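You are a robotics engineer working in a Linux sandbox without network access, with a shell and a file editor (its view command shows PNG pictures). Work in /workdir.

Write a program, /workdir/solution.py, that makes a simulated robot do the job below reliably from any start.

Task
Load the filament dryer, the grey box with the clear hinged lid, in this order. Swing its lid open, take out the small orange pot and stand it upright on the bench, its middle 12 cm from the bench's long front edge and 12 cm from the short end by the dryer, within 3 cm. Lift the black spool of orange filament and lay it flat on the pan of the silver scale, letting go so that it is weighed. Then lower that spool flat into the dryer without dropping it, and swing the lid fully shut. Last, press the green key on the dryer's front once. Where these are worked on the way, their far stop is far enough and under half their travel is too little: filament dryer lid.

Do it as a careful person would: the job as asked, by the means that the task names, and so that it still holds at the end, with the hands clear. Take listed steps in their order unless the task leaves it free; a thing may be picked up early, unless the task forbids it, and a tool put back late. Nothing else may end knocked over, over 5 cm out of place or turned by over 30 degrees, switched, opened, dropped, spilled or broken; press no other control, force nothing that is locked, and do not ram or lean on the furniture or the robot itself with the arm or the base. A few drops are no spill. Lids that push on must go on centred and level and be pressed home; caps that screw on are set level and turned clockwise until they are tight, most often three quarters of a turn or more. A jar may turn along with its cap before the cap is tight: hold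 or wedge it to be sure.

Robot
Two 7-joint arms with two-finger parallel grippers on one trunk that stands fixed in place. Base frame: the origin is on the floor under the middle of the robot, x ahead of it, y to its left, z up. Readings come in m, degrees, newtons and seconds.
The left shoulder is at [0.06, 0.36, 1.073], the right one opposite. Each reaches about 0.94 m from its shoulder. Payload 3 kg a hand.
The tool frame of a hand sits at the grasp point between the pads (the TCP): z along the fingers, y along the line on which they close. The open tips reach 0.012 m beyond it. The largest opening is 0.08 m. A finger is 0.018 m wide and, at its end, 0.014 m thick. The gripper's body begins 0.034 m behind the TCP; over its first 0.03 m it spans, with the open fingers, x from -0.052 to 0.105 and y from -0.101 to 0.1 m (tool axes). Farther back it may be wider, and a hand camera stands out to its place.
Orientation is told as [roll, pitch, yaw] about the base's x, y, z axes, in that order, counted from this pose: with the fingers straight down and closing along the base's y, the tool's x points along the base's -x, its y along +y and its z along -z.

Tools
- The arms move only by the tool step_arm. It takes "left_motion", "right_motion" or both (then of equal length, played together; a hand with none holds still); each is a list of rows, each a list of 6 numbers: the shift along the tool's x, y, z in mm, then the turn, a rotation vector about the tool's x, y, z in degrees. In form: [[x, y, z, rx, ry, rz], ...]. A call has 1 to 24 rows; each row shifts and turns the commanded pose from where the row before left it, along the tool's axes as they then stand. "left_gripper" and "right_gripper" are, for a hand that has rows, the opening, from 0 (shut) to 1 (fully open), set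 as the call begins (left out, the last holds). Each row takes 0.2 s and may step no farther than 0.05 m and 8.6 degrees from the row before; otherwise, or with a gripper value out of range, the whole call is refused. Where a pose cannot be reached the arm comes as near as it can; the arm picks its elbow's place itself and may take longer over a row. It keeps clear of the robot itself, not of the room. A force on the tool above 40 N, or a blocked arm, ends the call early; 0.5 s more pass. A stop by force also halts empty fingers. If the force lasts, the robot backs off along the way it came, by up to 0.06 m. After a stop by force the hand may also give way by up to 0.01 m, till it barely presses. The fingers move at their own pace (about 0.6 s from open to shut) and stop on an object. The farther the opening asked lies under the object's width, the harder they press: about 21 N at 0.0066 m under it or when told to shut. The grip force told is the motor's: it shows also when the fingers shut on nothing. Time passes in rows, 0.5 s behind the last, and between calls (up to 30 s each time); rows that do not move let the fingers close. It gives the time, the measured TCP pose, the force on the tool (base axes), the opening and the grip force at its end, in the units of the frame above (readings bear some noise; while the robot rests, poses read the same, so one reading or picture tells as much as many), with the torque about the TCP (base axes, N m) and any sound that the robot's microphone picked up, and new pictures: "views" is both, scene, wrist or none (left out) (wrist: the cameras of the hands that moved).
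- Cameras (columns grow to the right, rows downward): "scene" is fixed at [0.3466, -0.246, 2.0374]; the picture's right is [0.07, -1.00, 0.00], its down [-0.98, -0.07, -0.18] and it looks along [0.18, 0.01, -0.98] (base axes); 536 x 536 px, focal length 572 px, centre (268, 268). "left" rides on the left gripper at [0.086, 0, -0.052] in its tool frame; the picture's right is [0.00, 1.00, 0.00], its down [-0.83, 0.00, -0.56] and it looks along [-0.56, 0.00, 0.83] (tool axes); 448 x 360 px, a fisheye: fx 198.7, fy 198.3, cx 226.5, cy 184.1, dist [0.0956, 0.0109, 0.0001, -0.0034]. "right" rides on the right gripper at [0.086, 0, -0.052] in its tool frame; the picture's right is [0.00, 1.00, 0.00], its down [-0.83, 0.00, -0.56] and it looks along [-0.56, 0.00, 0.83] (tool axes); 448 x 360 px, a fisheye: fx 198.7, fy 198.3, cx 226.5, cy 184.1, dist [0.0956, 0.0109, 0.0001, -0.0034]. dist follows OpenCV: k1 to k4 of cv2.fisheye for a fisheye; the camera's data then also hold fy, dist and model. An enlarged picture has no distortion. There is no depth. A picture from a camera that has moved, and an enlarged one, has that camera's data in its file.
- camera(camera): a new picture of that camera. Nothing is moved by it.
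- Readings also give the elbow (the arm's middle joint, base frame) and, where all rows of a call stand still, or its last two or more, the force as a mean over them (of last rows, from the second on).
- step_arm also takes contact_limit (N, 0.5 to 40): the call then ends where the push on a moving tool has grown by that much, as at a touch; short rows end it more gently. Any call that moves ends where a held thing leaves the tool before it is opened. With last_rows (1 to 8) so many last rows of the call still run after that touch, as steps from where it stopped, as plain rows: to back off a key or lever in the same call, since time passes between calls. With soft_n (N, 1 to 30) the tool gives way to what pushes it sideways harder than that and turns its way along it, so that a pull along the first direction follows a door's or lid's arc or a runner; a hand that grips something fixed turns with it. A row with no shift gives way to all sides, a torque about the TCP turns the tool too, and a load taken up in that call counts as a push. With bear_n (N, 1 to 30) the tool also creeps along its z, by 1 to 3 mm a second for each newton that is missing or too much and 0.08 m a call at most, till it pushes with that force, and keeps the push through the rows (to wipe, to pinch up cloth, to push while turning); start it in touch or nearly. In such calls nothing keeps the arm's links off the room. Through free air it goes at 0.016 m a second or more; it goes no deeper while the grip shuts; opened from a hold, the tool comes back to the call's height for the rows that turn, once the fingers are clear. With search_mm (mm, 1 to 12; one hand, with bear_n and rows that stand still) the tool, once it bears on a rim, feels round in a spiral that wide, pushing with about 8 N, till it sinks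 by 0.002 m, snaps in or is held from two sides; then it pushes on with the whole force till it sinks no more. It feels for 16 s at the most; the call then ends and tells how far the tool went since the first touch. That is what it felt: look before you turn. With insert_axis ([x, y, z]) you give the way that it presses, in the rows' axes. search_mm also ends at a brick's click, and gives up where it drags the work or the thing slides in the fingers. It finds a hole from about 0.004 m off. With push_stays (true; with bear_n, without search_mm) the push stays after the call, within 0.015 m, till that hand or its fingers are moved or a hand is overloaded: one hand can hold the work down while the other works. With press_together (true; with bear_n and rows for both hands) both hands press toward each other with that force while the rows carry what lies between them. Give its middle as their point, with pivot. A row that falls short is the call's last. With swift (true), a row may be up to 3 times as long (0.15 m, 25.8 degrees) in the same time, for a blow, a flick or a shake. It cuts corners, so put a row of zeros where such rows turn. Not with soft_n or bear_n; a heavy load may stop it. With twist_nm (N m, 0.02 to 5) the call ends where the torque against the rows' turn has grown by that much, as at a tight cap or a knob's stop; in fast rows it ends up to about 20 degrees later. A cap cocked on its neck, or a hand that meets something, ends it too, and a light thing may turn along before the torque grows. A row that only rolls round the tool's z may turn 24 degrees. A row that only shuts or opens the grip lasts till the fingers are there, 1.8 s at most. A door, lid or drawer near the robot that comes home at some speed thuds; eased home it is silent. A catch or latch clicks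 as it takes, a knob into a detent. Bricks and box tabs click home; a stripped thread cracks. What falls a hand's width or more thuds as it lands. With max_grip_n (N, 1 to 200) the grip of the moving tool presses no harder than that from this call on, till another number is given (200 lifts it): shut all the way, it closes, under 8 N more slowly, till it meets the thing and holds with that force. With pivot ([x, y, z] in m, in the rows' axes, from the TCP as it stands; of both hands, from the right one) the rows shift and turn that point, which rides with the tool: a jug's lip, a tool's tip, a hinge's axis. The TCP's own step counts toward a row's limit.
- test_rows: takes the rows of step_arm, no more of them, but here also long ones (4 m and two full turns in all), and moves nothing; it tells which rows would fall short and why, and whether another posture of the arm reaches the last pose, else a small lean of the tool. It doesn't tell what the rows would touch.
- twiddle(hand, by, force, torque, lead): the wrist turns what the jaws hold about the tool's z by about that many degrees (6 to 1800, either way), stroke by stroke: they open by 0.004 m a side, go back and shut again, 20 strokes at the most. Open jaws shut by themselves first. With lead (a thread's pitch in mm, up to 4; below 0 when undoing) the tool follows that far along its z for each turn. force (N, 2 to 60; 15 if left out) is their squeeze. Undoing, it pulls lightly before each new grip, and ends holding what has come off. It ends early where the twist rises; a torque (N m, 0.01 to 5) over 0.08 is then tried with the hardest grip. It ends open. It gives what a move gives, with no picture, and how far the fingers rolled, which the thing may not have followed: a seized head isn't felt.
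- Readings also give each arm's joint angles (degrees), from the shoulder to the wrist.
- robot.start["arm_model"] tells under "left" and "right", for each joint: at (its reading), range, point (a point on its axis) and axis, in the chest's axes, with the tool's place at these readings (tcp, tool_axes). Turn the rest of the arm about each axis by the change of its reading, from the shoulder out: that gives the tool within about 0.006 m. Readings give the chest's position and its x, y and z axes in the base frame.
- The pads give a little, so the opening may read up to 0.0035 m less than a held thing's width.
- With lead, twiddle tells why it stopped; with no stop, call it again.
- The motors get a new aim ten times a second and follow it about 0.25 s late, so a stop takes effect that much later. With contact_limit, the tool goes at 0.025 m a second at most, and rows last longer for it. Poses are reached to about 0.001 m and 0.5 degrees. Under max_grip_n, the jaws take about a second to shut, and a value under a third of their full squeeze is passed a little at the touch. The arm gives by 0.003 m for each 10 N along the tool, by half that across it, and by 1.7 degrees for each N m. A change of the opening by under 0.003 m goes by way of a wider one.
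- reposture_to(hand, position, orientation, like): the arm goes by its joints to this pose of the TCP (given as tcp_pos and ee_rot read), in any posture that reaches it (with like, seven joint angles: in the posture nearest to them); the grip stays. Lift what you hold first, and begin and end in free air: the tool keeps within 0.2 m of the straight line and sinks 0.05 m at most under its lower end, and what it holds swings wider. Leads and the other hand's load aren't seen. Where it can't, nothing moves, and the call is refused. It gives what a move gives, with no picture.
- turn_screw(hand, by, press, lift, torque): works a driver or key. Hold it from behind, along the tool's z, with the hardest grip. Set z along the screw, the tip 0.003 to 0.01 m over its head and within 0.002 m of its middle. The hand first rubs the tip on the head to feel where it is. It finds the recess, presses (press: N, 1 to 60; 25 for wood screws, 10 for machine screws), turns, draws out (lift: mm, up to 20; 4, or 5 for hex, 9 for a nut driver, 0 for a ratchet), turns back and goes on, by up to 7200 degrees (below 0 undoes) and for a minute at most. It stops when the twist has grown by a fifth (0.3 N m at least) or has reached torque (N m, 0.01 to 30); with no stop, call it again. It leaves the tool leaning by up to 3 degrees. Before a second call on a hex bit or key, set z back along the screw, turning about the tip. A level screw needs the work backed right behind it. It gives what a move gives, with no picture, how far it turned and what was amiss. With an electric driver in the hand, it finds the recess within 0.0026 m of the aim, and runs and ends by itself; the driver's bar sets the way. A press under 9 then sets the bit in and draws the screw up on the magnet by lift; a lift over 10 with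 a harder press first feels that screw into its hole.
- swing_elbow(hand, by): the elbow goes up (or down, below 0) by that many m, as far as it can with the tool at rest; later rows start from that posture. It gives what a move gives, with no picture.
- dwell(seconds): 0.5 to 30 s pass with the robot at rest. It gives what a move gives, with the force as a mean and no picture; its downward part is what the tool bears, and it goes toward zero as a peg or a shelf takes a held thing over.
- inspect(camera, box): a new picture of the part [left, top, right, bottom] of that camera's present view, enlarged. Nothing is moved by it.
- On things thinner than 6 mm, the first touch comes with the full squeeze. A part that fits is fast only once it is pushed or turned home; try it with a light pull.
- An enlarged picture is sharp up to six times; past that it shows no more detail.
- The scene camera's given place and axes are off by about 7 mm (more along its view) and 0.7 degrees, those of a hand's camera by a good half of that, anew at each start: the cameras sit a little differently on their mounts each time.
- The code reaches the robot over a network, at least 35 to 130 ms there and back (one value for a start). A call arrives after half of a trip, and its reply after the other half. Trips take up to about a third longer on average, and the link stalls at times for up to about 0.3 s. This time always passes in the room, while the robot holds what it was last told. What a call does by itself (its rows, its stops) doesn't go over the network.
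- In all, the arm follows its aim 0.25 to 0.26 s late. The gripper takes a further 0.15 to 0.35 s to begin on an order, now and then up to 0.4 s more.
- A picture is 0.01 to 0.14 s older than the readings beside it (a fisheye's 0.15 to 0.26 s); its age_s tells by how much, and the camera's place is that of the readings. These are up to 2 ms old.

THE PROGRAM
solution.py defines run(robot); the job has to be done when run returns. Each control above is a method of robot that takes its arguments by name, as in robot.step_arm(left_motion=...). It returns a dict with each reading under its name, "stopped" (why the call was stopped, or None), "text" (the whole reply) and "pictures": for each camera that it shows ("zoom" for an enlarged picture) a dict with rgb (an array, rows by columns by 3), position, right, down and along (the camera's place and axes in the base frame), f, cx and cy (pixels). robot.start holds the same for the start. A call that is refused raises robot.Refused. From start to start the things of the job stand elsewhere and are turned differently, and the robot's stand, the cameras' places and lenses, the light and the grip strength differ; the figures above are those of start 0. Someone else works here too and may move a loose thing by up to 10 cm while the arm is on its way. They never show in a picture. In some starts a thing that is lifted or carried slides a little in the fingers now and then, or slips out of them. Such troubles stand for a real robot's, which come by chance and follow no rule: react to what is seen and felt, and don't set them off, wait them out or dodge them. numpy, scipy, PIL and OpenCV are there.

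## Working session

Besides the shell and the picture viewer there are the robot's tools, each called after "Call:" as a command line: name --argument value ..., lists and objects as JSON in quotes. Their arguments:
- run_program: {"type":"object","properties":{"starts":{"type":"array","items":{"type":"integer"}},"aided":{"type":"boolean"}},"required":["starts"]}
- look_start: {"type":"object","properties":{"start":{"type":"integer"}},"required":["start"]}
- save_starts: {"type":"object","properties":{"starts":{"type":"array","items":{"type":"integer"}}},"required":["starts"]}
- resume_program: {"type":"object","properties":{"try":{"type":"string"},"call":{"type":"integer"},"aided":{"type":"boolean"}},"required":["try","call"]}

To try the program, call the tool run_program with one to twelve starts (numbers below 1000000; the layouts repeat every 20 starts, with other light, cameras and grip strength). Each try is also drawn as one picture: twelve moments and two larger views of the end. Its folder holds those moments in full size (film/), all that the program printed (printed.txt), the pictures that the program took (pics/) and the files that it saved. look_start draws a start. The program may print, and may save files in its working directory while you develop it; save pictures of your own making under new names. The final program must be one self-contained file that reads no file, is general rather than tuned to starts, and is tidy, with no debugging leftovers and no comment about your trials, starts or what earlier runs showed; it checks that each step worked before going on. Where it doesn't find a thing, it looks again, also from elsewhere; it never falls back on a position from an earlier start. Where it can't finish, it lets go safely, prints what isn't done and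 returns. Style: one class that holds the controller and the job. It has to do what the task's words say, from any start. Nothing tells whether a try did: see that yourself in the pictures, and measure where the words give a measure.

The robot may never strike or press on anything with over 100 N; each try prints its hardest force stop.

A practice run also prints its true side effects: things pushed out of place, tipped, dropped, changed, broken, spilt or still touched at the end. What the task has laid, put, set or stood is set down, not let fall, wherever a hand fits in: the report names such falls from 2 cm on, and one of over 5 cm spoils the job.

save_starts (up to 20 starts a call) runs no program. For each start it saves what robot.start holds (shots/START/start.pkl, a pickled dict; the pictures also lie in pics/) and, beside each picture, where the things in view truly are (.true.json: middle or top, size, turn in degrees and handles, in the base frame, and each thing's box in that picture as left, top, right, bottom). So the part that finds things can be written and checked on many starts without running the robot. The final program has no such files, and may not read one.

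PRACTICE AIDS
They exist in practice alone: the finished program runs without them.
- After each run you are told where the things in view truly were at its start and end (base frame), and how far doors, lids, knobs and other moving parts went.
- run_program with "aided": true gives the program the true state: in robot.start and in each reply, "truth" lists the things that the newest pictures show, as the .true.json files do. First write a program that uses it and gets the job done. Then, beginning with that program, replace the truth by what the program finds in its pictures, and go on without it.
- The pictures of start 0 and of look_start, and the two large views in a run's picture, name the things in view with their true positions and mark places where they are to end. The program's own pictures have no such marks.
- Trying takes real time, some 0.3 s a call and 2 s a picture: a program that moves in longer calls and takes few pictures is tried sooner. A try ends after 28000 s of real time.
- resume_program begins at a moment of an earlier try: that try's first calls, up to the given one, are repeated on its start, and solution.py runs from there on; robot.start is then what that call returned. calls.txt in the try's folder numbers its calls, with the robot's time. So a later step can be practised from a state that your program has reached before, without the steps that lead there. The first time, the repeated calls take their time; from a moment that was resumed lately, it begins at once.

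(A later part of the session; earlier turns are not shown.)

```bash
cd /workdir; cat src/a_head.py src/a_see.py
```

```text
"""Load the filament dryer: open it, take the pot out, weigh the spool, put it in, shut it, switch it on."""
import itertools
import re
from collections import namedtuple

import cv2
import numpy as np
from scipy.ndimage import gaussian_filter1d
from scipy.optimize import least_squares
from scipy.spatial.transform import Rotation

X, Y, UP = np.eye(3)
FINGERS_DOWN = np.diag([-1.0, 1.0, -1.0])

# The robot.
FULL_OPENING = 0.08
TIP = 0.012                                   # fingertips beyond the TCP
WRIST_REACH, WRIST_BACK, WRIST_SIDE = 0.719, 0.207, 0.088
ELBOW_UP = [0, -25, 0, 131, 0, 73, -120]      # a relaxed posture
CAMERA_AT = np.array([0.086, 0.0, -0.052])    # hand camera in the tool frame
CAMERA_SLANT = 20.0                           # between the fingers and the middle of the zoom box
ZOOM_BOX = [106, 16, 346, 256]                # the part of a hand's picture above its fingers
GRIPPER_BODY = np.array(                      # points on its knuckles, palm, camera and wrist
    [[x, y, -0.02] for x in (-0.01, 0.01) for y in (-0.045, 0.045)]
    + [[x, y, -0.034] for x in (-0.025, 0.025) for y in np.linspace(-0.102, 0.102, 13)]
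    + [[x, y, z] for x in (-0.052, 0.06, 0.08, 0.1, 0.118) for y in (-0.025, 0.025) for z in (-0.043, -0.085)]
    + [[x, y, z] for x in (-0.05, 0.05) for y in (-0.05, 0.05) for z in (-0.15, -0.27)])

# The dryer. Its frame lies on the bench under the middle of the well: x along the
# hinge to the left, y to the front. The lid's frame lies on the hinge, turning with it.
HINGE = np.array([0.0, -0.128, 0.106])
WELL_FLOOR, WELL_RIM, WELL_HALF = 0.034, 0.106, 0.112
PANEL = 0.0583
DISPLAY = np.array([0.0409, 0.146, PANEL])
KEY = np.array([-0.072, 0.146, 0.0656])
LID_SKIRT = -0.1235                           # x of the lid's right-hand skirt
LID_UPRIGHT = 84.0                            # here the hinge's friction holds the lid
HOOK_OPENING = 0.06                           # one finger under the handle, one before the box
ABOVE_HANDLE, BEFORE_HANDLE = (0, 0.26, 0.06, -45), (0, 0.242, 0.019, -45)
KEY_OPENING = 0.04
KEY_FINGER = np.array([0.009, -0.0287, TIP])  # the corner of a fingertip at that opening

# The other things. Their frames lie under their middles.
HEIGHT = {"pot": 0.06, "spool": 0.065}
SPREAD = {"pot": 0.033, "spool": 0.025}       # the opening at which the fingers' backs hold it from inside
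STRAIN = {"pot": 0.0115, "spool": 0.02}       # how much wider they are told to open
HOLD_DEPTH = {"pot": 0.003, "spool": 0.002}   # of the TCP under its top
CARRY_HEIGHT = 0.06                           # over the odds and ends on the bench
POT_FROM_EDGES = 0.12
PAN_HEIGHT = 0.018

ATTEMPTS = 5


# ---------------------------------------------------------------------- geometry
# A frame or pose is a pair: its origin and a matrix with its axes as columns.

def unit(vector):
    return np.asarray(vector, float) / np.linalg.norm(vector)


def turn(axis, degrees):
    return Rotation.from_rotvec(unit(axis) * np.radians(degrees)).as_matrix()


def heading(degrees):
    return turn(UP, degrees) @ X


def bearing(vector):
    return np.degrees(np.arctan2(vector[1], vector[0]))


def level(vector):
    return np.array([vector[0], vector[1], 0.0])


def within(frame, point):
    return (point - frame[0]) @ frame[1]


def point_of(frame, point):
    return frame[0] + frame[1] @ point


def shifted(pose, shift):
    return pose[0] + shift, pose[1]


def tool_axes(fingers, camera_side):
    """Axes of a tool whose fingers point one way, with its camera toward the other."""
    z = unit(fingers)
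    x = unit(camera_side - z * (camera_side @ z))
    return np.column_stack([x, np.cross(z, x), z])


def between(keys, counts):
    """Evenly spaced steps through a list of tuples."""
    keys = np.array(keys, float)
    return [keys[0]] + [a + (b - a) * (i + 1) / n for a, b, n in zip(keys, keys[1:], counts) for i in range(n)]


# ---------------------------------------------------------------------- outlines
# An outline has a row for each point: its place, the outward and the lengthwise
# direction of the edge there, and what kind of edge it is.

DARK_OUTSIDE, STEP, LIGHT_OUTSIDE = -1, 0, 1


def stroke(start, end, outward, kind, spacing=0.003):
    way = np.subtract(end, start)
    points = np.linspace(start, end, max(6, int(np.linalg.norm(way) / spacing)))
    return np.array([[*point, *unit(outward), *unit(way), kind] for point in points])


def rounded_box(centre, half_x, half_y, radius, kind):
    radial = np.array([heading(angle) for angle in np.arange(0.5, 361, 1)])
    dense = centre + radius * radial + np.sign(radial) * [half_x - radius, half_y - radius, 0]
    lengths = np.r_[0, np.cumsum(np.linalg.norm(np.diff(dense, axis=0), axis=1))]
    even = np.linspace(0, lengths[-1], max(16, int(lengths[-1] / 0.003)), endpoint=False)
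    points = np.column_stack([np.interp(even, lengths, column) for column in dense.T])
    ways = map(unit, np.roll(points, -1, 0) - np.roll(points, 1, 0))
    return np.array([[*point, *np.cross(way, UP), *way, kind] for point, way in zip(points, ways)])


def circle(centre, radius, kind):
    return rounded_box(centre, radius, radius, radius, kind)


FINGERTIPS = np.vstack([part for s in (-1, 1) for part in (
    stroke([0.00875, s * 0.0487, -0.0043], [0.00875, s * 0.0487, 0.01], s * Y, LIGHT_OUTSIDE, 0.001),
    stroke([0.00675, s * 0.0487, -0.0063], [-0.00675, s * 0.0487, -0.0063], s * Y - UP, LIGHT_OUTSIDE, 0.001))])
GASKET = np.vstack([rounded_box(0.128 * Y, 0.122, 0.122, 0.018, DARK_OUTSIDE),
                    rounded_box(0.128 * Y, 0.1256, 0.1256, 0.022, LIGHT_OUTSIDE)])
GASKET = GASKET[GASKET[:, 1] > 0.04]
CONTROLS = np.vstack([stroke([-0.09, 0.165, PANEL], [0.09, 0.165, PANEL], Y, STEP),
                      *(stroke([s * 0.099, 0.135, PANEL], [s * 0.099, 0.16, PANEL], s * X, STEP) for s in (-1, 1)),
                      rounded_box(DISPLAY, 0.0447, 0.0114, 0.001, LIGHT_OUTSIDE),
                      circle(KEY, 0.0087, STEP)])
SHUT_DRYER = np.vstack([CONTROLS, rounded_box(0.105 * UP, 0.123, 0.123, 0.02, DARK_OUTSIDE)])
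OPEN_DRYER = np.vstack([CONTROLS, rounded_box(0.102 * UP, 0.125, 0.125, 0.022, STEP)])
SCALE = np.vstack([rounded_box([0, 0.018, PAN_HEIGHT], 0.0842, 0.109, 0.019, STEP),
                   rounded_box([0, 0.105, PAN_HEIGHT], 0.03, 0.012, 0.002, STEP),
                   circle([-0.056, 0.105, PAN_HEIGHT], 0.009, STEP)])
SPOOL = np.vstack([circle(HEIGHT["spool"] * UP, radius, kind)
                   for radius, kind in ((0.0995, STEP), (0.047, LIGHT_OUTSIDE), (0.03, DARK_OUTSIDE))])
POT = circle(HEIGHT["pot"] * UP, 0.033, STEP)
CORNER = np.vstack([stroke(0.02 * X, 0.45 * X, -Y, STEP, 0.005), stroke(0.02 * Y, 0.45 * Y, -X, STEP, 0.005)])

# How a thing is looked for: its outlines, the point of it to look at and from how far, whether it has a front,
# how far its height may be off, and the share of an outline that must be seen.
Search = namedtuple("Search", "outlines middle distance has_front rise share")
SEARCHES = {
    "dryer": Search([SHUT_DRYER, OPEN_DRYER], [0, 0.03, 0.09], 0.31, True, 0, 0.65),
    "scale": Search([SCALE], [0, 0.02, PAN_HEIGHT], 0.3, True, 0, 0.55),
    "spool": Search([SPOOL], [0, 0, 0.065], 0.26, False, 0.02, 0.5),
    "pot": Search([POT], [0, 0, 0.05], 0.25, False, 0, 0.75),
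    "bench corner": Search([CORNER], [0.1, 0.1, 0], 0.36, True, 0, 0.3),
}


# ---------------------------------------------------------------------- pictures

Fit = namedtuple("Fit", "frame share camera_turn")


def shades(view, points):
    """The colours, on a log scale, in which a view shows a table of points; NaN out of its sight."""
    x, y, z = np.moveaxis((points - view["position"]) @ view["axes"], -1, 0)
    if view.get("model") == "fisheye":
        radius = np.hypot(x, y) + 1e-9
        angle = np.arctan2(radius, z)
        scale = np.where(angle < 1.1, angle * np.polyval([*view["dist"][::-1], 1], angle ** 2), 9) / radius
    else:
        scale = 1 / np.maximum(z, 1e-3)
    columns = view["cx"] - 0.5 + view["f"] * scale * x
    rows = view["cy"] - 0.5 + view.get("fy", view["f"]) * scale * y
    colours = cv2.remap(view["rgb"].astype("f"), columns.astype("f"), rows.astype("f"),
                        cv2.INTER_CUBIC, borderValue=(np.nan,) * 3)
    return np.log(np.maximum(colours, 0) + 20)


def placed(outline, frame):
    """Points, outward and lengthwise directions of an outline in the base frame."""
    points, outward, lengthwise = (outline[:, k:k + 3] @ frame[1].T for k in (0, 3, 6))
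    return points + frame[0], outward, lengthwise


def edge_map(views, centre, count, cell):
    """The edges that the views show on a level plane, as complex numbers of twice their direction."""
    ticks = np.arange(-2 * count, 2 * count + 1) * cell / 2
    points = centre + ticks[None, :, None] * X + ticks[:, None, None] * Y
    total, weights = 0, 1e-9
    for view in views:
        smooth = cv2.GaussianBlur(shades(view, points), (7, 7), 1.6)[::2, ::2]
        slope_y, slope_x = np.gradient(smooth, axis=(0, 1))
        edges = ((slope_x + 1j * slope_y) ** 2).mean(-1)
        weight = np.isfinite(edges) / ((points[::2, ::2] - view["position"]) ** 2).sum(-1)
        edges = np.nan_to_num(edges)
        total, weights = total + weight * edges / (abs(edges) + 0.04 ** 2), weights + weight
    return total / (weights + 0.2 * weights.max())


def search(views, outline, near, reach, yaws, cell):
    """The level frame within reach of a place at which the outline lies best on the views' edges."""
    def pair(field):
        return np.dstack([field.real, field.imag]).astype("f")

    half, span = int(np.hypot(*outline[:, :2].T).max() / cell) + 1, int(reach / cell)
    heights = outline[:, 2].round(3)
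    maps = {z: pair(edge_map(views, near + z * UP, half + span, cell)) for z in np.unique(heights)}
    results = []
    for yaw in yaws:
        points, outward, _ = placed(outline, (half * cell, turn(UP, yaw)))
        scores = 0
        for z, edges in maps.items():
            pattern, chosen = np.zeros((2 * half + 1,) * 2, complex), heights == z
            columns, rows = np.round(points[chosen, :2].T / cell).astype(int)
            np.add.at(pattern, (rows, columns), (outward[chosen] @ [1, 1j, 0]) ** 2)
            scores = scores + cv2.matchTemplate(edges, pair(pattern), cv2.TM_CCORR)
        _, score, _, (column, row) = cv2.minMaxLoc(scores)
        results.append((score, column - span, row - span, yaw))
    _, column, row, yaw = max(results)
    return near + [column * cell, row * cell, 0], turn(UP, yaw)


def contrast(change, kind):
    """How much a change of colour, going outward, looks like an edge of that kind."""
    return np.nan_to_num(np.where(kind == STEP, np.sqrt((change ** 2).mean(-1)), kind * change.mean(-1)))


def best_of(view, outline, frames):
    """Which of many frames puts the outline on edges of the right kind."""
    origins, axes = (np.array(part) for part in zip(*frames))
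    inner, outer = (shades(view, origins[:, None] + (outline[:, :3] + offset * outline[:, 3:6]) @ axes.swapaxes(1, 2))
                    for offset in (-0.0015, 0.0015))
    return frames[contrast(outer - inner, outline[:, 9]).clip(-0.3, 0.3).sum(1).argmax()]


def nearest_edges(view, outline, frame, span):
    """For each outline point, the normal of the plane of sight through the edge near it, and its clearness."""
    points, outward, lengthwise = placed(outline, frame)
    pixel = np.median(np.linalg.norm(points - view["position"], axis=1)) / view["f"]
    span = max(span, 1.5 * pixel)
    count = int(2.5 * span / pixel) + 10
    offsets = np.arange(-count, count + 1) * pixel / 2.5
    profiles = shades(view, points[:, None] + offsets[:, None] * outward[:, None])
    strength = contrast(gaussian_filter1d(profiles, 2.3, axis=1, order=1) * 5.8, outline[:, 9:])
    peaks = (strength >= np.roll(strength, 1, 1)) & (strength > np.roll(strength, -1, 1)) & (abs(offsets) < span)
    best = np.where(peaks, strength * (1 - 0.5 * (offsets / span) ** 2), -1).argmax(1).clip(1, 2 * count - 1)
    each = np.arange(len(points))
    before, peak, after = (strength[each, best + k] for k in (-1, 0, 1))
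    found = offsets[best] + pixel / 5 * np.clip((before - after) / (before - 2 * peak + after - 1e-9), -1, 1)
    normals = np.cross(points + found[:, None] * outward - view["position"], lengthwise)
    return normals / np.linalg.norm(normals, axis=1)[:, None], np.clip(peak * peaks[each, best] / 0.15, 0, 1)


def fit(views, outline, frames, freedom, spans=(0.003, 0.002, 0.0015)):
    """From a rough frame for each view, find the one that lays the outline on their edges.

    freedom says how far, in m and radians, the frame may shift along and turn about its own axes, and the
    camera about the tool's. Gives the frame, the share of the outline that is seen, and the camera's turn."""
    frame, freedom = frames[0], np.r_[freedom, np.zeros(9 - len(freedom))]

    def moved(change, view=None):
        shift, twist, lean = np.reshape(change * freedom, (3, 3))
        origin, axes = frame[0] + frame[1] @ shift, frame[1] @ Rotation.from_rotvec(twist).as_matrix()
        if view is None:
            return origin, axes
        tcp, tool = view["tool"]
        back = Rotation.from_rotvec(tool @ -lean).as_matrix()
        return tcp + back @ (origin - tcp), back @ axes

    def gaps(change):
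        return np.array([((placed(outline, moved(change, view))[0] - view["position"]) * normal).sum(1)
                         for view, normal in zip(views, normals)])

    change = np.zeros(9)
    for span in spans:
        normals, clearness = zip(*(nearest_edges(view, outline, seen, span) for view, seen in zip(views, frames)))
        for tightness in (2, 3, 5):
            weights = np.sqrt(clearness / (1 + (gaps(change) * tightness / span) ** 2))
            change = least_squares(lambda c: np.r_[(weights * gaps(c)).ravel(), 0.001 * c], change, method="lm").x
        frames = [moved(change, view) for view in views]
    return Fit(moved(change), (clearness * (abs(gaps(change)) < 0.001)).mean(1).max(), (change * freedom)[6:])


def locate(view, outline, near, yaws, rise):
    """The level frame of a thing that stands near a place, and how much of its outline is seen there."""
    origin, axes = search([view], outline, near, 0.14, yaws, 0.003)
    turning, ticks = len(yaws) > 1, np.arange(-0.009, 0.01, 0.0015)
    twists = [turn(UP, twist) @ axes for twist in ((-1.2, 0, 1.2) if turning else (0,))]
    results = []
    for shift in np.arange(-rise, rise + 0.001, 0.004):
        middle = origin + shift * unit(view["position"] - origin)
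        frames = [(middle + x * X + y * Y, twist) for x, y, twist in itertools.product(ticks, ticks, twists)]
        results.append(fit([view], outline, [best_of(view, outline, frames)], [0.1, 0.1, 5 * rise, 0, 0, turning]))
    return max(results, key=lambda result: result.share)


def bench_height(views):
    """The height of the level plane on which the views agree best."""
    return max(np.arange(0.6, 0.96, 0.006),
               key=lambda z: np.mean(abs(edge_map(views, np.array([0.7, 0, z]), 50, 0.008)) ** 2)) - 0.006
```

```bash
cd /workdir; cat src/b_ctrl.py src/c_find.py
```

```text
class DryerLoader:
    """Moves the arms, finds the things with the hands' cameras and does the job, checking each step by a look."""

    def __init__(self, robot):
        self.robot = robot
        self.now = robot.start
        self.aim = {hand: self.pose(hand) for hand in ("left", "right")}
        self.shoulder = {hand: np.add(robot.start["chest position"], model["point"][1])
                         for hand, model in robot.start["arm_model"].items()}
        self.camera_at = dict.fromkeys(self.aim, CAMERA_AT)
        self.camera_turn = dict.fromkeys(self.aim, np.zeros(3))
        self.parked, self.fallen = set(), set()
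        self.frames = {}
        self.bench_z = self.lid_angle = self.idle_display = None
        self.lid_posture = ELBOW_UP

    # ------------------------------------------------------------------ moving

    def pose(self, hand):
        axes = Rotation.from_euler("xyz", self.now[hand + "_ee_rot"], degrees=True).as_matrix()
        return np.array(self.now[hand + "_tcp_pos"], float), axes @ FINGERS_DOWN

    def opening(self, hand):
        return self.now[hand + "_opening"]

    def spare_reach(self, hand, position, axes):
        """How much farther the arm could stretch at this pose."""
        offset = position - WRIST_BACK * axes[:, 2] - self.shoulder[hand]
        along = offset @ axes[:, 2]
        across = np.linalg.norm(offset - along * axes[:, 2])
        return WRIST_REACH - np.hypot(along, across - WRIST_SIDE)

    @staticmethod
    def steps(start, poses, stride, spin):
        """The poses that lead from start through the given ones in short steps."""
        result = []
        for position, axes in poses:
            shift = position - start[0]
            twist = Rotation.from_matrix(start[1].T @ axes).as_rotvec()
            n = int(np.ceil(max(np.linalg.norm(shift) / stride, np.degrees(np.linalg.norm(twist)) / spin, 1)))
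            result += [(start[0] + shift * i / n, start[1] @ Rotation.from_rotvec(twist * i / n).as_matrix())
                       for i in range(1, n + 1)]
            start = position, axes
        return result

    def play(self, hand, steps, **options):
        """Run a list of steps. Tells how many of them were left undone."""
        self.parked.discard(hand)
        for first in range(0, len(steps), 24):
            part = steps[first:first + 24]
            rows = [np.r_[within(a, b[0]) * 1000, Rotation.from_matrix(a[1].T @ b[1]).as_rotvec(degrees=True)].tolist()
                    for a, b in zip([self.aim[hand]] + part, part)]
            self.now = self.robot.step_arm(**{hand + "_motion": rows}, **options)
            if self.now["stopped"] or "out of reach" in self.now["text"]:
                self.aim[hand] = self.nearest_step(hand, part)
                row = re.search(r"row (\d+)", self.now["stopped"] or "")
                return len(steps) - first - (int(row[1]) - 1 if row else 0)
            self.aim[hand] = part[-1]
        return 0

    def nearest_step(self, hand, steps):
        """Where the commanded pose lies after a call that ended early."""
        position, axes = self.pose(hand)
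        if "row's line" not in self.now["text"]:
            return position, axes
        fine = self.steps(self.aim[hand], steps, 0.0005, 0.2)
        return min(fine, key=lambda step: np.linalg.norm(step[0] - position) + 0.05 * np.linalg.norm(step[1] - axes))

    def try_move(self, hand, *poses, stride=0.04, spin=7.0, opening=None, rest=0, **options):
        """Move through the poses and rest for some rows. Tells whether the hand got there."""
        steps = self.steps(self.aim[hand], poses, stride, spin)
        if opening is not None:
            options[hand + "_gripper"] = opening / FULL_OPENING
        return not self.play(hand, steps + steps[-1:] * rest, **options)

    def move(self, hand, *poses, **options):
        if not self.try_move(hand, *poses, **options):
            raise RuntimeError(f"the {hand} hand was stopped ({self.now['stopped'] or 'out of reach'})")

    def feel_along(self, hand, poses):
        """Follow poses in touch with something, going on after a brief catch. Tells how many were not reached."""
        steps = self.steps(self.aim[hand], poses, 0.04, 7.0)
        for _ in range(8):
            undone = self.play(hand, steps, contact_limit=9)
            if not undone or np.linalg.norm(self.now[hand + "_ft_force"]) > 6:
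                break
            steps = steps[-undone:]
        return min(undone, len(poses))

    def settle(self, hand):
        """In free air, take out what is left between the measured and the wanted pose."""
        wanted = self.aim[hand]
        for _ in range(3):
            measured = self.pose(hand)
            if np.linalg.norm(measured[0] - wanted[0]) < 0.0008:
                break
            self.aim[hand] = measured
            self.move(hand, wanted, rest=1)

    def set_fingers(self, hand, opening, force=200):
        self.try_move(hand, self.aim[hand], opening=opening, rest=3, max_grip_n=force)
        return self.opening(hand)

    def back_off(self, hand, distance):
        self.move(hand, shifted(self.aim[hand], -distance * self.aim[hand][1][:, 2]), stride=0.02, rest=2)

    def reposture(self, hand, pose, like):
        orientation = Rotation.from_matrix(pose[1] @ FINGERS_DOWN).as_euler("xyz", degrees=True)
        self.now = self.robot.reposture_to(hand=hand, position=pose[0].tolist(),
                                           orientation=orientation.tolist(), like=list(like))
        self.aim[hand] = self.pose(hand)

    def upright_axes(self, hand, position, roll):
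        """Fingers down; at roll 0 the camera is on the shoulder's side, at 180 on the far side."""
        side = 1 if hand == "right" else -1
        return turn(UP, bearing(position - self.shoulder[hand]) + side * roll) @ FINGERS_DOWN

    def wrist_roll(self, hand, pose):
        quaternion = Rotation.from_matrix(pose[1] @ self.upright_axes(hand, pose[0], 0).T).as_quat()
        roll = 2 * np.degrees(np.arctan2(quaternion[2], quaternion[3])) * (1 if hand == "right" else -1)
        return (roll + 110) % 360 - 110

    def leaning_pose(self, hand, position, roll, lean):
        """The fingers lean away from the shoulder by so many degrees."""
        outward = level(position - self.shoulder[hand])
        return position, turn(np.cross(outward, UP), lean) @ self.upright_axes(hand, position, roll)

    def swing_round(self, hand, start, end):
        """Poses from start to end that roll the wrist the way its joint allows."""
        rolls = [self.wrist_roll(hand, pose) for pose in (start, end)]
        leans = [Rotation.from_matrix(pose[1] @ self.upright_axes(hand, pose[0], roll).T).as_rotvec()
                 for pose, roll in zip((start, end), rolls)]
        n = int(np.ceil(max(abs(rolls[1] - rolls[0]) / 14, np.linalg.norm(end[0] - start[0]) / 0.08, 1)))
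        poses = []
        for t in np.linspace(0, 1, n + 1):
            position, roll, lean = ((1 - t) * a + t * b for a, b in ((start[0], end[0]), rolls, leans))
            poses.append((position, Rotation.from_rotvec(lean).as_matrix() @ self.upright_axes(hand, position, roll)))
        return poses

    def aloft(self, hand, pose):
        """The pose raised above all that stands on the bench and drawn away from the dryer's lid."""
        rise = max(0.0, self.bench_z + 0.22 - pose[0][2])
        pose = shifted(pose, rise * (UP + 0.3 * unit(level(self.shoulder[hand] - pose[0]))))
        if "dryer" in self.frames:
            x, y, _ = within(self.frames["dryer"], pose[0])
            if abs(x) < 0.2 and y < 0.07:
                pose = shifted(pose, (0.07 - y) * self.frames["dryer"][1][:, 1])
        return pose

    def glide(self, hand, pose, **options):
        way = self.swing_round(hand, self.aloft(hand, self.aim[hand]), self.aloft(hand, pose))
        self.move(hand, *way, pose, **options)

    def park(self, hand):
        if hand in self.parked:
            return
        side = np.sign(self.shoulder[hand][1])
        pose = self.leaning_pose(hand, self.shoulder[hand] + [0.42, 0.04 * side, 0.08], 120, 0)
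        self.glide(hand, pose)
        if abs(self.now[hand + "_joint angles"][2]) > 30:
            self.reposture(hand, pose, ELBOW_UP)
        self.parked.add(hand)

    def travel(self, hand, pose, opening=FULL_OPENING):
        """Bring an empty hand to a pose, the other one out of its way and its own shoulder not wound up."""
        self.park("left" if hand == "right" else "right")
        self.glide(hand, pose, opening=opening, rest=2, max_grip_n=200)
        if abs(self.now[hand + "_joint angles"][2]) > 80:
            self.park(hand)
            self.glide(hand, pose, rest=2)

    # ------------------------------------------------------------------ looking

    def view(self, hand, picture):
        tool = self.pose(hand)
        mend = Rotation.from_rotvec(tool[1] @ self.camera_turn[hand]).as_matrix()
        return {**picture, "tool": tool, "position": tool[0] + mend @ tool[1] @ self.camera_at[hand],
                "axes": mend @ np.column_stack([picture[axis] for axis in ("right", "down", "along")])}

    def snap(self, hand):
        return self.view(hand, self.robot.camera(camera=hand)["pictures"][hand])

    def zoom(self, hand):
        return self.view(hand, self.robot.inspect(camera=hand, box=ZOOM_BOX)["pictures"]["zoom"])

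    def calibrated(self, hand, picture):
        """The view of a picture, after telling from the open fingers in it where the camera really sits."""
        view = self.view(hand, picture)
        tool, ticks = view["tool"], np.arange(-0.018, 0.019, 0.0015)
        frames = [shifted(tool, view["axes"] @ shift) for shift in itertools.product(ticks, ticks, 1.5 * ticks)]
        seen = fit([view], FINGERTIPS, [best_of(view, FINGERTIPS, frames)], [0.1] * 3, (0.002, 0.001))
        if seen.share > 0.75:
            self.camera_at[hand] = self.camera_at[hand] - within(tool, seen.frame[0])
        return self.view(hand, picture)

    def survey(self):
        """Wide views of the bench from both hands."""
        views = []
        for hand, place, roll, lean in (("left", [0.5, -0.14, 0.08], 70, 10), ("right", [0.4, 0.14, 0.15], 10, 0),
                                        ("right", [0.6, 0.12, 0.08], 150, 30)):
            self.travel(hand, self.leaning_pose(hand, self.shoulder[hand] + place, roll, lean))
            views.append(self.calibrated(hand, self.snap(hand)))
        return views

    def spot(self, name, views):
        """Note where in wide views a thing seems to be."""
        near, reach = np.array([0.65, 0, self.bench_z]), 0.6
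        yaws = np.arange(0, 360, 4) if SEARCHES[name].has_front else [0]
        if name == "bench corner":
            near, reach = self.on_dryer(0.55 * Y), 0.5
            yaws = bearing(self.frames["dryer"][1][:, 0]) + np.add.outer([-90, 180], np.arange(-20, 21, 2)).ravel()
        elif name == "pot":
            near, reach = self.ground(self.frames[name][0]), 0.22
        self.frames[name] = search(views, SEARCHES[name].outlines[0], near, reach, yaws, 0.004)

    def in_well(self, position):
        return max(abs(within(self.frames["dryer"], position)[:2])) < WELL_HALF

    def ground(self, position):
        """The point of the well's floor, the scale's pan or the bench that lies under a position."""
        on_pan = (abs(within(self.frames["scale"], position)[:2]) < 0.09).all()
        return level(position) + UP * (self.bench_z + (WELL_FLOOR if self.in_well(position) else on_pan * PAN_HEIGHT))

    def recognise(self, name, view, rise=0):
        """Whether the view shows the thing near its noted place. If so, its place is noted anew."""
        how, (origin, axes) = SEARCHES[name], self.frames[name]
        yaws = bearing(axes[:, 0]) + np.arange(-30, 31, 3) if how.has_front else [0]
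        near = self.ground(origin) if name in HEIGHT else level(origin) + self.bench_z * UP
        fits = [locate(view, outline, near, yaws, how.rise + rise) for outline in how.outlines]
        for seen in fits: self.log(name, view, seen.frame, seen.share)
        seen = max(fits, key=lambda result: result.share)
        if seen.share >= how.share:
            self.frames[name] = seen.frame
        return seen.share >= how.share

    def still_there(self, name, view):
        """Whether the view shows the thing at its noted place, though the fingers may hide a part of it."""
        noted = self.frames[name][0]
        seen, _ = search([view], SEARCHES[name].outlines[0], noted, 0.12, [0], 0.002)
        self.log(name + "?", view, (seen, _), np.linalg.norm(seen - noted) * 100)
        return np.linalg.norm(seen - noted) < 0.007

    def look_pose(self, hand, target, distance, roll):
        outward = level(target - self.shoulder[hand])
        slant = np.interp(np.linalg.norm(outward), [0.45, 0.85], [-18, 18]) + np.interp(roll, [60, 155], [18, 0])
        wanted = turn(np.cross(outward, UP), slant) @ -UP
        axes = self.upright_axes(hand, target, roll)
        sight = axes @ turn(Y, -CAMERA_SLANT) @ UP
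        axes = turn(np.cross(sight, wanted), np.degrees(np.arccos(sight @ wanted))) @ axes
        return target - distance * wanted - axes @ CAMERA_AT, axes

    def find(self, name, rolls=(155, 110), rise=0):
        """Look closely at a thing: where it was noted, then from another side, then where a new survey shows it."""
        how = SEARCHES[name]
        for surveyed in (False, True):
            if surveyed:
                self.spot(name, self.survey())
            for roll, farther in zip(rolls, (0, 0.04)):
                target = point_of(self.frames[name], how.middle)
                hand = "left" if name == "spool" and target[1] > 0.03 else "right"
                self.travel(hand, self.look_pose(hand, target, how.distance + farther, roll))
                view = self.zoom(hand)
                if self.recognise(name, view, rise):
                    return view
        raise RuntimeError(f"the {name} was not found")

    def measure_dryer(self):
        """Two looks at the shut dryer from different sides tell the bench's height and how the camera is turned."""
        views, frames = [], []
        for rolls, rise in (((155, 135), 0.02), ((70, 85), 0)):
            views.append(self.find("dryer", rolls, rise))
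            frames.append(self.frames["dryer"])
            self.bench_z = frames[0][0][2]
        both = fit(views, SHUT_DRYER, frames, [0.1, 0.1, 0.1, 0, 0, 1] + [0.0015] * 3)
        self.log("dryer*", views[-1], both.frame, both.share)
        self.log("turn", None, np.degrees(both.camera_turn).round(2).tolist(), 0)
        if np.linalg.norm(frames[0][0] - frames[1][0]) > 0.012 or both.share < 0.7:
            raise RuntimeError("the two looks at the dryer disagree")
        self.frames["dryer"], self.bench_z = both.frame, both.frame[0][2]
        self.camera_turn["right"] = both.camera_turn

    def seen_lid_angle(self, view, angles):
        """The angle, near one of these, at which the view shows the lid's gasket, and the share of it that is seen."""
        ticks = (-0.0025, 0, 0.0025)
        frames = [(point_of(lid, [x, y, 0]), lid[1])
                  for lid, x, y in itertools.product(map(self.lid_frame, angles), ticks, ticks)]
        seen = fit([view], GASKET, [best_of(view, GASKET, frames)], [0.003, 0.003, 0, 1, 0.005, 0.005])
        angle = np.degrees(np.arctan2(*seen.frame[1][2, 1:]))
        self.log("lid", view, angle, seen.share)
        return angle, seen.share

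    def find_lid(self):
        """Find the dryer and how far its lid is open: from above if it is shut, else from the side."""
        view = self.find("dryer")
        self.log("shut", None, 0, fit([view], SHUT_DRYER, [self.frames["dryer"]], [0.01, 0.01]).share)
        if fit([view], SHUT_DRYER, [self.frames["dryer"]], [0.01, 0.01]).share > 0.82:
            return 0.0
        for roll in (90, 60):
            self.travel("right", self.look_pose("right", self.on_dryer([0, -0.01, 0.17]), 0.34, roll))
            view = self.snap("right")
            for angles, enough in ((np.arange(30, 115, 0.5), 0.55), (np.arange(0, 30, 0.5), 0.42)):
                angle, share = self.seen_lid_angle(view, angles)
                if share > enough:
                    return angle
        raise RuntimeError("the lid was not found")

    def knows_the_bench(self):
        return "pot" in self.frames

    def look_round(self):
        views = [self.calibrated(hand, self.robot.start["pictures"][hand]) for hand in self.aim]
        self.bench_z = bench_height(views)
        views += self.survey()
        self.bench_z = bench_height(views)
        for name in ("dryer", "scale", "spool", "bench corner"):
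            self.spot(name, views)
        self.measure_dryer()
        self.find("bench corner")
        self.frames["pot"] = self.on_dryer(WELL_FLOOR * UP), np.eye(3)
```

```bash
cd /workdir; cat src/d_job.py; cat src/z_log.py; cat dev/build.sh dev/final.py
```

```text
    # ------------------------------------------------------------------ the lid

    def on_dryer(self, point):
        return point_of(self.frames["dryer"], point)

    def lid_frame(self, angle):
        return self.on_dryer(HINGE), self.frames["dryer"][1] @ turn(X, angle)

    def prop_pose(self, angle, x, y, z, pitch, roll, opening):
        """The lower fingertip at a point of the lid's frame, pitched toward the lid's underside.

        Rolled by 90 degrees the lower finger is the left one, and the other passes beside the lid."""
        lid = self.lid_frame(angle)
        axes = lid[1] @ turn(X, -pitch) @ tool_axes(-Y, X) @ turn(UP, roll)
        return point_of(lid, [x, y, z]) + axes @ [0, opening / 2, -TIP], axes

    def hook_pose(self, angle, y, z, pitch):
        """The upper fingertip at a point of the lid's frame under the middle of the handle."""
        return self.prop_pose(angle, 0, y, z, pitch, 0, -HOOK_OPENING)

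    def lid_path(self):
        """The way from before the shut lid to the upright one, as pairs of an opening and a pose.

        The upper finger lifts the handle, the lower one takes over under the lid's edge and pushes it up."""
        def prop(opening, keys, counts):
            return [(opening, self.prop_pose(*key, opening)) for key in between(keys, counts)]

        hook = between([(0, 0.227, 0.017, -45), (3, 0.226, 0.022, -44), (12, 0.221, 0.0235, -35),
                        (38, 0.216, 0.0245, 3)], [9, 5, 10])
        return ([(HOOK_OPENING, self.hook_pose(*key)) for key in [BEFORE_HANDLE, *hook]]
                + prop(0.013, [(33, 0, 0.216, 0.007, 0, 0), (33, 0, 0.223, 0.008, 10, 0),
                               (33, 0, 0.224, 0.011, 22, 0)], [3, 3])
                + prop(0.02, [(33, 0, 0.225, 0.011, 22, 0), (33, 0, 0.226, 0.0105, 33, 0)], [3])
                + prop(0.05, [(30, 0, 0.218, 0.0105, 30, 0), (34, -0.01, 0.229, 0.0105, 41, 0),
                              (40, -0.1, 0.229, 0.0105, 41, 0), (40, -0.1, 0.222, 0.003, 33, 90),
                              (55, -0.1, 0.21, 0.005, 48, 90), (70, -0.1, 0.19, 0.008, 66, 90),
                              (LID_UPRIGHT, -0.1, 0.18, 0.01, 82, 90)], [2, 4, 14, 5, 5, 5]))

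    def follow_lid(self, path):
        """Follow a lid path as far as it goes. Tells how many of its poses were reached."""
        reached = 0
        for opening, stretch in itertools.groupby(path, key=lambda pair: pair[0]):
            poses = [pose for _, pose in stretch]
            if abs(self.opening("right") - opening) > 0.003:
                self.set_fingers("right", opening)
            undone = self.feel_along("right", poses)
            reached += len(poses) - undone
            if undone:
                break
        return reached

    def lid_is_open(self):
        self.lid_angle = self.find_lid()
        return self.lid_angle > 75

    def lid_is_shut(self):
        self.lid_angle = self.find_lid()
        return self.lid_angle < 4

    def open_lid(self):
        if self.lid_angle > 4:
            raise RuntimeError("the lid is stuck part of the way open")
        path = self.lid_path()
        self.travel("right", self.hook_pose(*ABOVE_HANDLE), HOOK_OPENING)
        self.settle("right")
        self.move("right", path[0][1], contact_limit=4)
        self.settle("right")
        reached = self.follow_lid(path)
        if reached < len(path):
            self.follow_lid(path[reached::-1])
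            raise RuntimeError("the hand was caught while it lifted the lid")
        self.back_off("right", 0.07)
        self.lid_posture = self.now["right_joint angles"]

    def shut_lid(self):
        """Pull the lid forward by its skirt till it leans on a finger, then let it down the way it came up."""
        def at_skirt(z, opening=0.04):
            return self.prop_pose(self.lid_angle, LID_SKIRT + opening / 2, 0.18, z, 86, 90, opening)

        if self.lid_angle < 60:
            raise RuntimeError("something keeps the lid from shutting")
        self.reposture("right", at_skirt(-0.22), self.lid_posture)
        self.move("right", at_skirt(-0.07), opening=0.04, rest=2)
        angle, share = self.seen_lid_angle(self.snap("right"), self.lid_angle + np.arange(-10, 10, 0.5))
        if share > 0.7:
            self.lid_angle = angle
        self.move("right", at_skirt(-0.02))
        self.settle("right")
        self.try_move("right", at_skirt(0.009), contact_limit=3)
        if not 0.001 < self.set_fingers("right", 0, force=5) < 0.01:
            self.set_fingers("right", 0.04)
            raise RuntimeError("the fingers missed the lid's skirt")
        (hinge, lid), (position, axes) = self.lid_frame(0), self.aim["right"]
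        swings = [turn(lid[:, 0], -angle) for angle in np.linspace(0, self.lid_angle - 55, 12)[1:]]
        self.feel_along("right", [(hinge + swing @ (position - hinge), swing @ axes) for swing in swings])
        path = self.lid_path()[::-1]
        reached = 10 + self.follow_lid(path[10:])
        if reached < len(path):
            self.follow_lid(path[reached::-1])
            raise RuntimeError("the hand was caught while it let the lid down")
        self.move("right", self.hook_pose(*ABOVE_HANDLE))

    # ------------------------------------------------------------------ carrying

    def hold_pose(self, hand, name, foot, roll, lean):
        """The fingertips just inside the pot or the spool's bore; lean turns the upright tool about its own axes."""
        position = foot + UP * (HEIGHT[name] - HOLD_DEPTH[name])
        axes = self.upright_axes(hand, position, roll) @ lean
        if name == "pot":  # leaning fingers stay in its middle, their wider part above its rim
            position += UP * max(0, abs(axes[2, :2]) @ [0.009, 0.02] - 0.002) - 0.004 * level(axes[:, 2])
        return position, axes

    def has_room(self, hand, pose):
        """Whether the arm reaches the pose and a little above, its gripper clear of the bench, box and lid."""
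        if min(self.spare_reach(hand, *shifted(pose, rise * UP)) for rise in (0, 0.09)) < 0.006:
            return False
        body = pose[0] + GRIPPER_BODY @ pose[1].T
        x, y, z = within(self.frames["dryer"], body).T
        if not self.in_well(pose[0]):
            return z.min() > 0.04
        beyond = np.maximum(abs(x), abs(y)) - WELL_HALF
        floor = np.select([beyond < -0.005, beyond < 0.04], [WELL_FLOOR + 0.01, WELL_RIM + 0.003], WELL_RIM + 0.025)
        return (z > floor).all() and within(self.lid_frame(self.lid_angle), body)[:, 2].max() < -0.01

    def plan_carry(self, name, goal):
        """A hand, the least lean and the rolls with which there is room at the thing and at its goal, or None."""
        if name == "spool":
            hands, leans = ["right", "left"], [(forward, 0) for forward in range(0, 31, 2)]
        else:
            hands, leans = ["right"], sorted(itertools.product(range(-48, 49, 3), (0, -8, 8)),
                                             key=lambda lean: abs(lean[0] - 6) + 2 * abs(lean[1]))
        rolls = sorted(range(-60, 206, 5), key=lambda roll: abs(roll - 130))
        for (forward, sideways), hand in itertools.product(leans, hands):
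            lean = turn(Y, forward) @ turn(X, sideways)
            pick, place = (next((roll for roll in rolls
                                 if self.has_room(hand, self.hold_pose(hand, name, foot, roll, lean))), None)
                           for foot in (self.frames[name][0], goal))
            if None not in (pick, place):
                self.log("plan", None, (hand, forward, sideways, pick, place), 0)
                return hand, lean, pick, place
        return None

    def holds(self, hand, name):
        """Whether the thing keeps the fingers from opening as far as they were told."""
        return SPREAD[name] - 0.008 < self.opening(hand) < SPREAD[name] + STRAIN[name] - 0.004

    def pick_up(self, name, goal):
        """Hold the thing from inside with spread fingers. Gives the plan for carrying it."""
        seen_twice = False
        for _ in range(3):
            plan = self.plan_carry(name, goal)
            if not plan:
                raise RuntimeError(f"the {name} cannot be carried to its place within one arm's reach")
            hand, lean, pick, _ = plan
            grasp = self.hold_pose(hand, name, self.seat(name), pick, lean)
            self.travel(hand, shifted(grasp, 0.035 * UP), 0)
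            if seen_twice or self.still_there(name, self.snap(hand)):
                break
            seen_twice = self.stands_at(name, self.frames[name][0], 0.004)
        else:
            raise RuntimeError(f"the {name} is not where it was seen")
        self.move(hand, shifted(grasp, 0.025 * UP))
        self.settle(hand)
        self.move(hand, grasp, stride=0.004, contact_limit=4)
        self.set_fingers(hand, SPREAD[name] + STRAIN[name])
        if not self.holds(hand, name):
            self.set_fingers(hand, 0)
            raise RuntimeError(f"the fingers did not get hold of the {name}")
        return plan

    def seat(self, name):
        """Where the thing stands: on the ground under it, unless it was seen well off that."""
        seen = self.frames[name][0]
        return self.ground(seen) if abs(self.ground(seen) - seen)[2] < 0.007 else seen

    def way_out(self, foot):
        """Places for the foot of a carried thing from above where it stands to the open bench."""
        low = level(foot) + UP * (self.bench_z + CARRY_HEIGHT)
        x, y, _ = within(self.frames["dryer"], foot)
        if max(abs(x), abs(y)) > 0.24:
            return [low]
        return [self.on_dryer(point) for point in ([x, y, WELL_RIM + 0.02], [x / 2, 0.2, WELL_RIM + 0.02],
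                                                   [x / 2, 0.28, CARRY_HEIGHT + 0.03])]

    def carry(self, name, goal):
        """Set the thing down at the goal. If something is in the way, it is put back."""
        hand, lean, pick, place = self.pick_up(name, goal)
        out, back = self.way_out(self.frames[name][0]), self.way_out(goal)[::-1]
        stops = [(foot, pick) for foot in out] + [((out[-1] + back[0]) / 2, (pick + place) / 2)]
        route = [self.hold_pose(hand, name, *stop, lean) for stop in stops + [(foot, place) for foot in back]]
        passed = []
        try:
            for pose in route:
                self.move(hand, pose, stride=0.025 if passed else 0.012, spin=5)
                if not self.holds(hand, name):
                    raise RuntimeError(f"the {name} slipped from the fingers")
                passed.append(pose)
            self.settle(hand)
            self.move(hand, self.hold_pose(hand, name, goal + 0.018 * UP, place, lean), contact_limit=4)
        except RuntimeError:
            if passed and self.holds(hand, name):
                self.try_move(hand, *passed[::-1], stride=0.02, spin=5)
            raise
        finally:
            self.let_go(hand, name)

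    def let_go(self, hand, name):
        """Lower what the hand holds till it is felt to stand, and free it."""
        position, axes = self.aim[hand]
        self.frames[name] = self.ground(position), np.eye(3)
        if self.holds(hand, name):
            below = self.ground(position) + (HEIGHT[name] - 0.014) * UP, axes
            self.try_move(hand, below, stride=0.003, contact_limit=5 if name == "spool" else 2.5)
            self.fallen.discard(name)
        else:
            self.fallen.add(name)
        self.set_fingers(hand, 0)
        self.try_move(hand, shifted(self.aim[hand], 0.035 * UP), stride=0.012)

    def stands_at(self, name, goal, tolerance):
        """Whether a new look shows the thing at the goal. One that fell there has yet to be set down."""
        self.find(name)
        off = self.frames[name][0] - goal
        return np.linalg.norm(level(off)) < tolerance and abs(off[2]) < 0.008 and name not in self.fallen

    # ------------------------------------------------------------------ the pot and the spool

    def pot_goal(self):
        return point_of(self.frames["bench corner"], [POT_FROM_EDGES, POT_FROM_EDGES, 0])

    def pan(self):
        """The middle of the pan, a little away from the scale's key."""
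        return point_of(self.frames["scale"], [0.002, -0.005, PAN_HEIGHT])

    def pot_stands(self):
        return self.stands_at("pot", self.pot_goal(), 0.015)

    def pot_still_stands(self):
        return self.stands_at("pot", self.pot_goal(), 0.026)

    def spool_is_on_scale(self):
        return self.stands_at("spool", self.pan(), 0.015)

    def spool_is_in_dryer(self):
        return self.stands_at("spool", self.on_dryer(WELL_FLOOR * UP), 0.02)

    def keep_lid_open(self):
        if not self.achieve(self.lid_is_open, self.open_lid):
            raise RuntimeError("the lid does not stay open")

    def stand_pot(self):
        if self.in_well(self.frames["pot"][0]):
            self.keep_lid_open()
        self.carry("pot", self.pot_goal())

    def weigh_spool(self):
        if np.linalg.norm(self.frames["spool"][0] - self.pan()) > 0.16:
            self.find("scale")
        if self.plan_carry("spool", self.pan()):
            self.carry("spool", self.pan())
            self.now = self.robot.dwell(seconds=2)
        else:  # no one hand reaches both places: bring it nearer along the bench's front edge
            self.carry("spool", self.pot_goal() + 0.3 * unit(level(self.frames["spool"][0] - self.pot_goal())))

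    def load_spool(self):
        self.keep_lid_open()
        self.carry("spool", self.on_dryer(WELL_FLOOR * UP))

    # ------------------------------------------------------------------ the key

    def key_pose(self, rise):
        """The outer corner of one fingertip above the key, the hand leaning away from the box."""
        left, front, _ = self.frames["dryer"][1].T
        axes = turn(front, -15) @ turn(left, -40) @ tool_axes(-UP, front)
        return self.on_dryer(KEY + rise * UP) - axes @ KEY_FINGER, axes

    def dryer_is_on(self):
        """Whether the display has changed since it was first read."""
        self.find("dryer")
        self.travel("right", self.key_pose(0.05), KEY_OPENING)
        grid = DISPLAY + np.arange(-42, 43)[None, :, None] * 0.001 * X + np.arange(-11, 12)[:, None, None] * 0.001 * Y
        origin, axes = self.frames["dryer"]
        display = np.nan_to_num(shades(self.snap("right"), origin + grid @ axes.T)[..., 0]).astype("f")
        if self.idle_display is None:
            self.idle_display = display[3:-3, 3:-3]
        likeness = cv2.matchTemplate(display, self.idle_display, cv2.TM_CCOEFF_NORMED).max()
        self.log("display", None, likeness, 0)
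        return likeness < 0.7

    def press_key(self):
        self.move("right", self.key_pose(0.02), stride=0.015, rest=1)
        self.settle("right")
        self.move("right", self.key_pose(0.005), contact_limit=4)
        down = self.aim["right"][1].T @ -UP
        self.play("right", [self.aim["right"]] * 5, bear_n=10, insert_axis=down.tolist())
        self.aim["right"] = self.pose("right")
        self.move("right", self.key_pose(0.05), stride=0.03)

    # ------------------------------------------------------------------ the job

    def achieve(self, is_done, act):
        """Act till a look shows that it is done. Tells whether it is."""
        for attempt in range(ATTEMPTS + 1):
            try:
                if is_done():
                    return True
                if attempt < ATTEMPTS:
                    act()
            except (RuntimeError, ValueError, self.robot.Refused) as trouble:
                print(f"Trouble: {trouble}.")
                self.get_clear()
        return False

    def get_clear(self):
        for hand in set(self.aim) - self.parked:
            self.aim[hand] = self.pose(hand)
            self.try_move(hand, shifted(self.aim[hand], -0.04 * self.aim[hand][1][:, 2]), contact_limit=15)

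    def hands_are_parked(self):
        return self.parked == set(self.aim)

    def park_hands(self):
        for hand in self.aim:
            self.park(hand)

    def run(self):
        job = [("find the things", self.knows_the_bench, self.look_round),
               ("open the lid", self.lid_is_open, self.open_lid),
               ("stand the pot on the bench", self.pot_stands, self.stand_pot),
               ("weigh the spool", self.spool_is_on_scale, self.weigh_spool),
               ("put the spool in the dryer", self.spool_is_in_dryer, self.load_spool),
               ("shut the lid", self.lid_is_shut, self.shut_lid),
               ("check the pot", self.pot_still_stands, self.stand_pot),
               ("press the key", self.dryer_is_on, self.press_key)]
        while job and self.achieve(*job[0][1:]):
            job.pop(0)
        undone = [step[0] for step in job]
        if not self.achieve(self.hands_are_parked, self.park_hands):
            undone.append("take the hands away")
        print("Not done: " + "; ".join(undone) if undone else "The dryer is loaded and switched on.")

    def log(self, *args):
        pass


def run(robot):
    DryerLoader(robot).run()


import sys as _sys, json as _json, pickle as _pickle
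class _Spy:
    def __init__(s, r): s.r = r; s.start = r.start; s.Refused = r.Refused; s.n = 0; s.f = open('log.txt', 'w'); s.truth = []
    def __getattr__(s, name):
        fn = getattr(s.r, name)
        def call(**kw):
            out = fn(**kw); s.n += 1
            f = _sys._getframe(1); st = []
            while f and f.f_code.co_name != '<module>': st.append(f.f_code.co_name); f = f.f_back
            st = [x for x in st[::-1] if x not in ('run', 'play', 'try_move', 'move', '_run_code', '_run_module_as_main', 'achieve', '<lambda>')]
            line = f"{s.n} {'>'.join(st)} {name}"
            if 'time_s' in out:
                hs = [h for h in ('left', 'right') if h + '_motion' in kw] or ['right']
                h = hs[-1]
                extra = [x[:170] for x in out['text'].split('\n') if not x.startswith(('time_s', 'left_', 'right_', 'chest', 'left joints', 'right joints'))]
                line += f" {h[0]} t={out['time_s']} p={out[h+'_tcp_pos']} F={out[h+'_ft_force']} T={out[h+'_torque']} w={out[h+'_opening']}/{out[h+'_finger_force']} q={[round(v) for v in out[h+'_joint angles']]} {extra or ''}"
            if out.get('pictures') and 'truth' in out:
                s.truth.append((s.n, st, out['truth'])); _json.dump(s.truth, open('truth.json', 'w'))
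            s.f.write(line + '\n'); s.f.flush()
            return out
        return call
_TN = {'dryer': 'filament dryer well', 'dryer*': 'filament dryer well', 'scale': 'kitchen scale pan', 'spool': 'part-used orange filament spool', 'pot': 'printed desiccant pot', 'lid': 'filament dryer lid'}
def _log(self, name, view, frame, share):
    s = self.robot; T = {t['name']: t for t in s.truth[-1][2]} if s.truth else {}; t = T.get(_TN.get(name.strip('?')))
    if view is not None:
        with open('views.pkl', 'ab') as fh: _pickle.dump((s.n, name, {**view, 'rgb': cv2.imencode('.png', view['rgb'])[1]}, frame, share, dict(self.frames), t), fh)
    if isinstance(frame, tuple) and len(frame) == 2:
        txt = f"{np.round(frame[0], 4).tolist()} yaw {bearing(frame[1][:, 0]):.2f}"
        if t:
            c = np.array(t.get('centre', t.get('top')), float); c[2] = t['foot_top_z'][0] if name.strip('?') in HEIGHT else 0.76
            txt += f" err {np.round((frame[0] - c) * 1000, 1).tolist()} tilt {t.get('tilt')}"
    else: txt = f"{frame} true {t and t.get('now')}"
    s.f.write(f"    # {name} {txt} share {share:.2f}\n"); s.f.flush()
DryerLoader.log = _log
def run(robot):
    DryerLoader(_Spy(robot)).run()
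cd /workdir/src; cat a_head.py a_see.py b_ctrl.py c_find.py d_job.py z_log.py "$@" > ../solution.py; python3 -m py_compile ../solution.py
import re
s=''.join(open('/workdir/src/'+f).read() for f in ('a_head.py','a_see.py','b_ctrl.py','c_find.py','d_job.py'))
s=s.replace('''
    def log(self, *args):
        pass
''','')
s='\n'.join(l for l in s.split('\n') if 'self.log(' not in l)
open('/workdir/solution.py','w').write(s)
```

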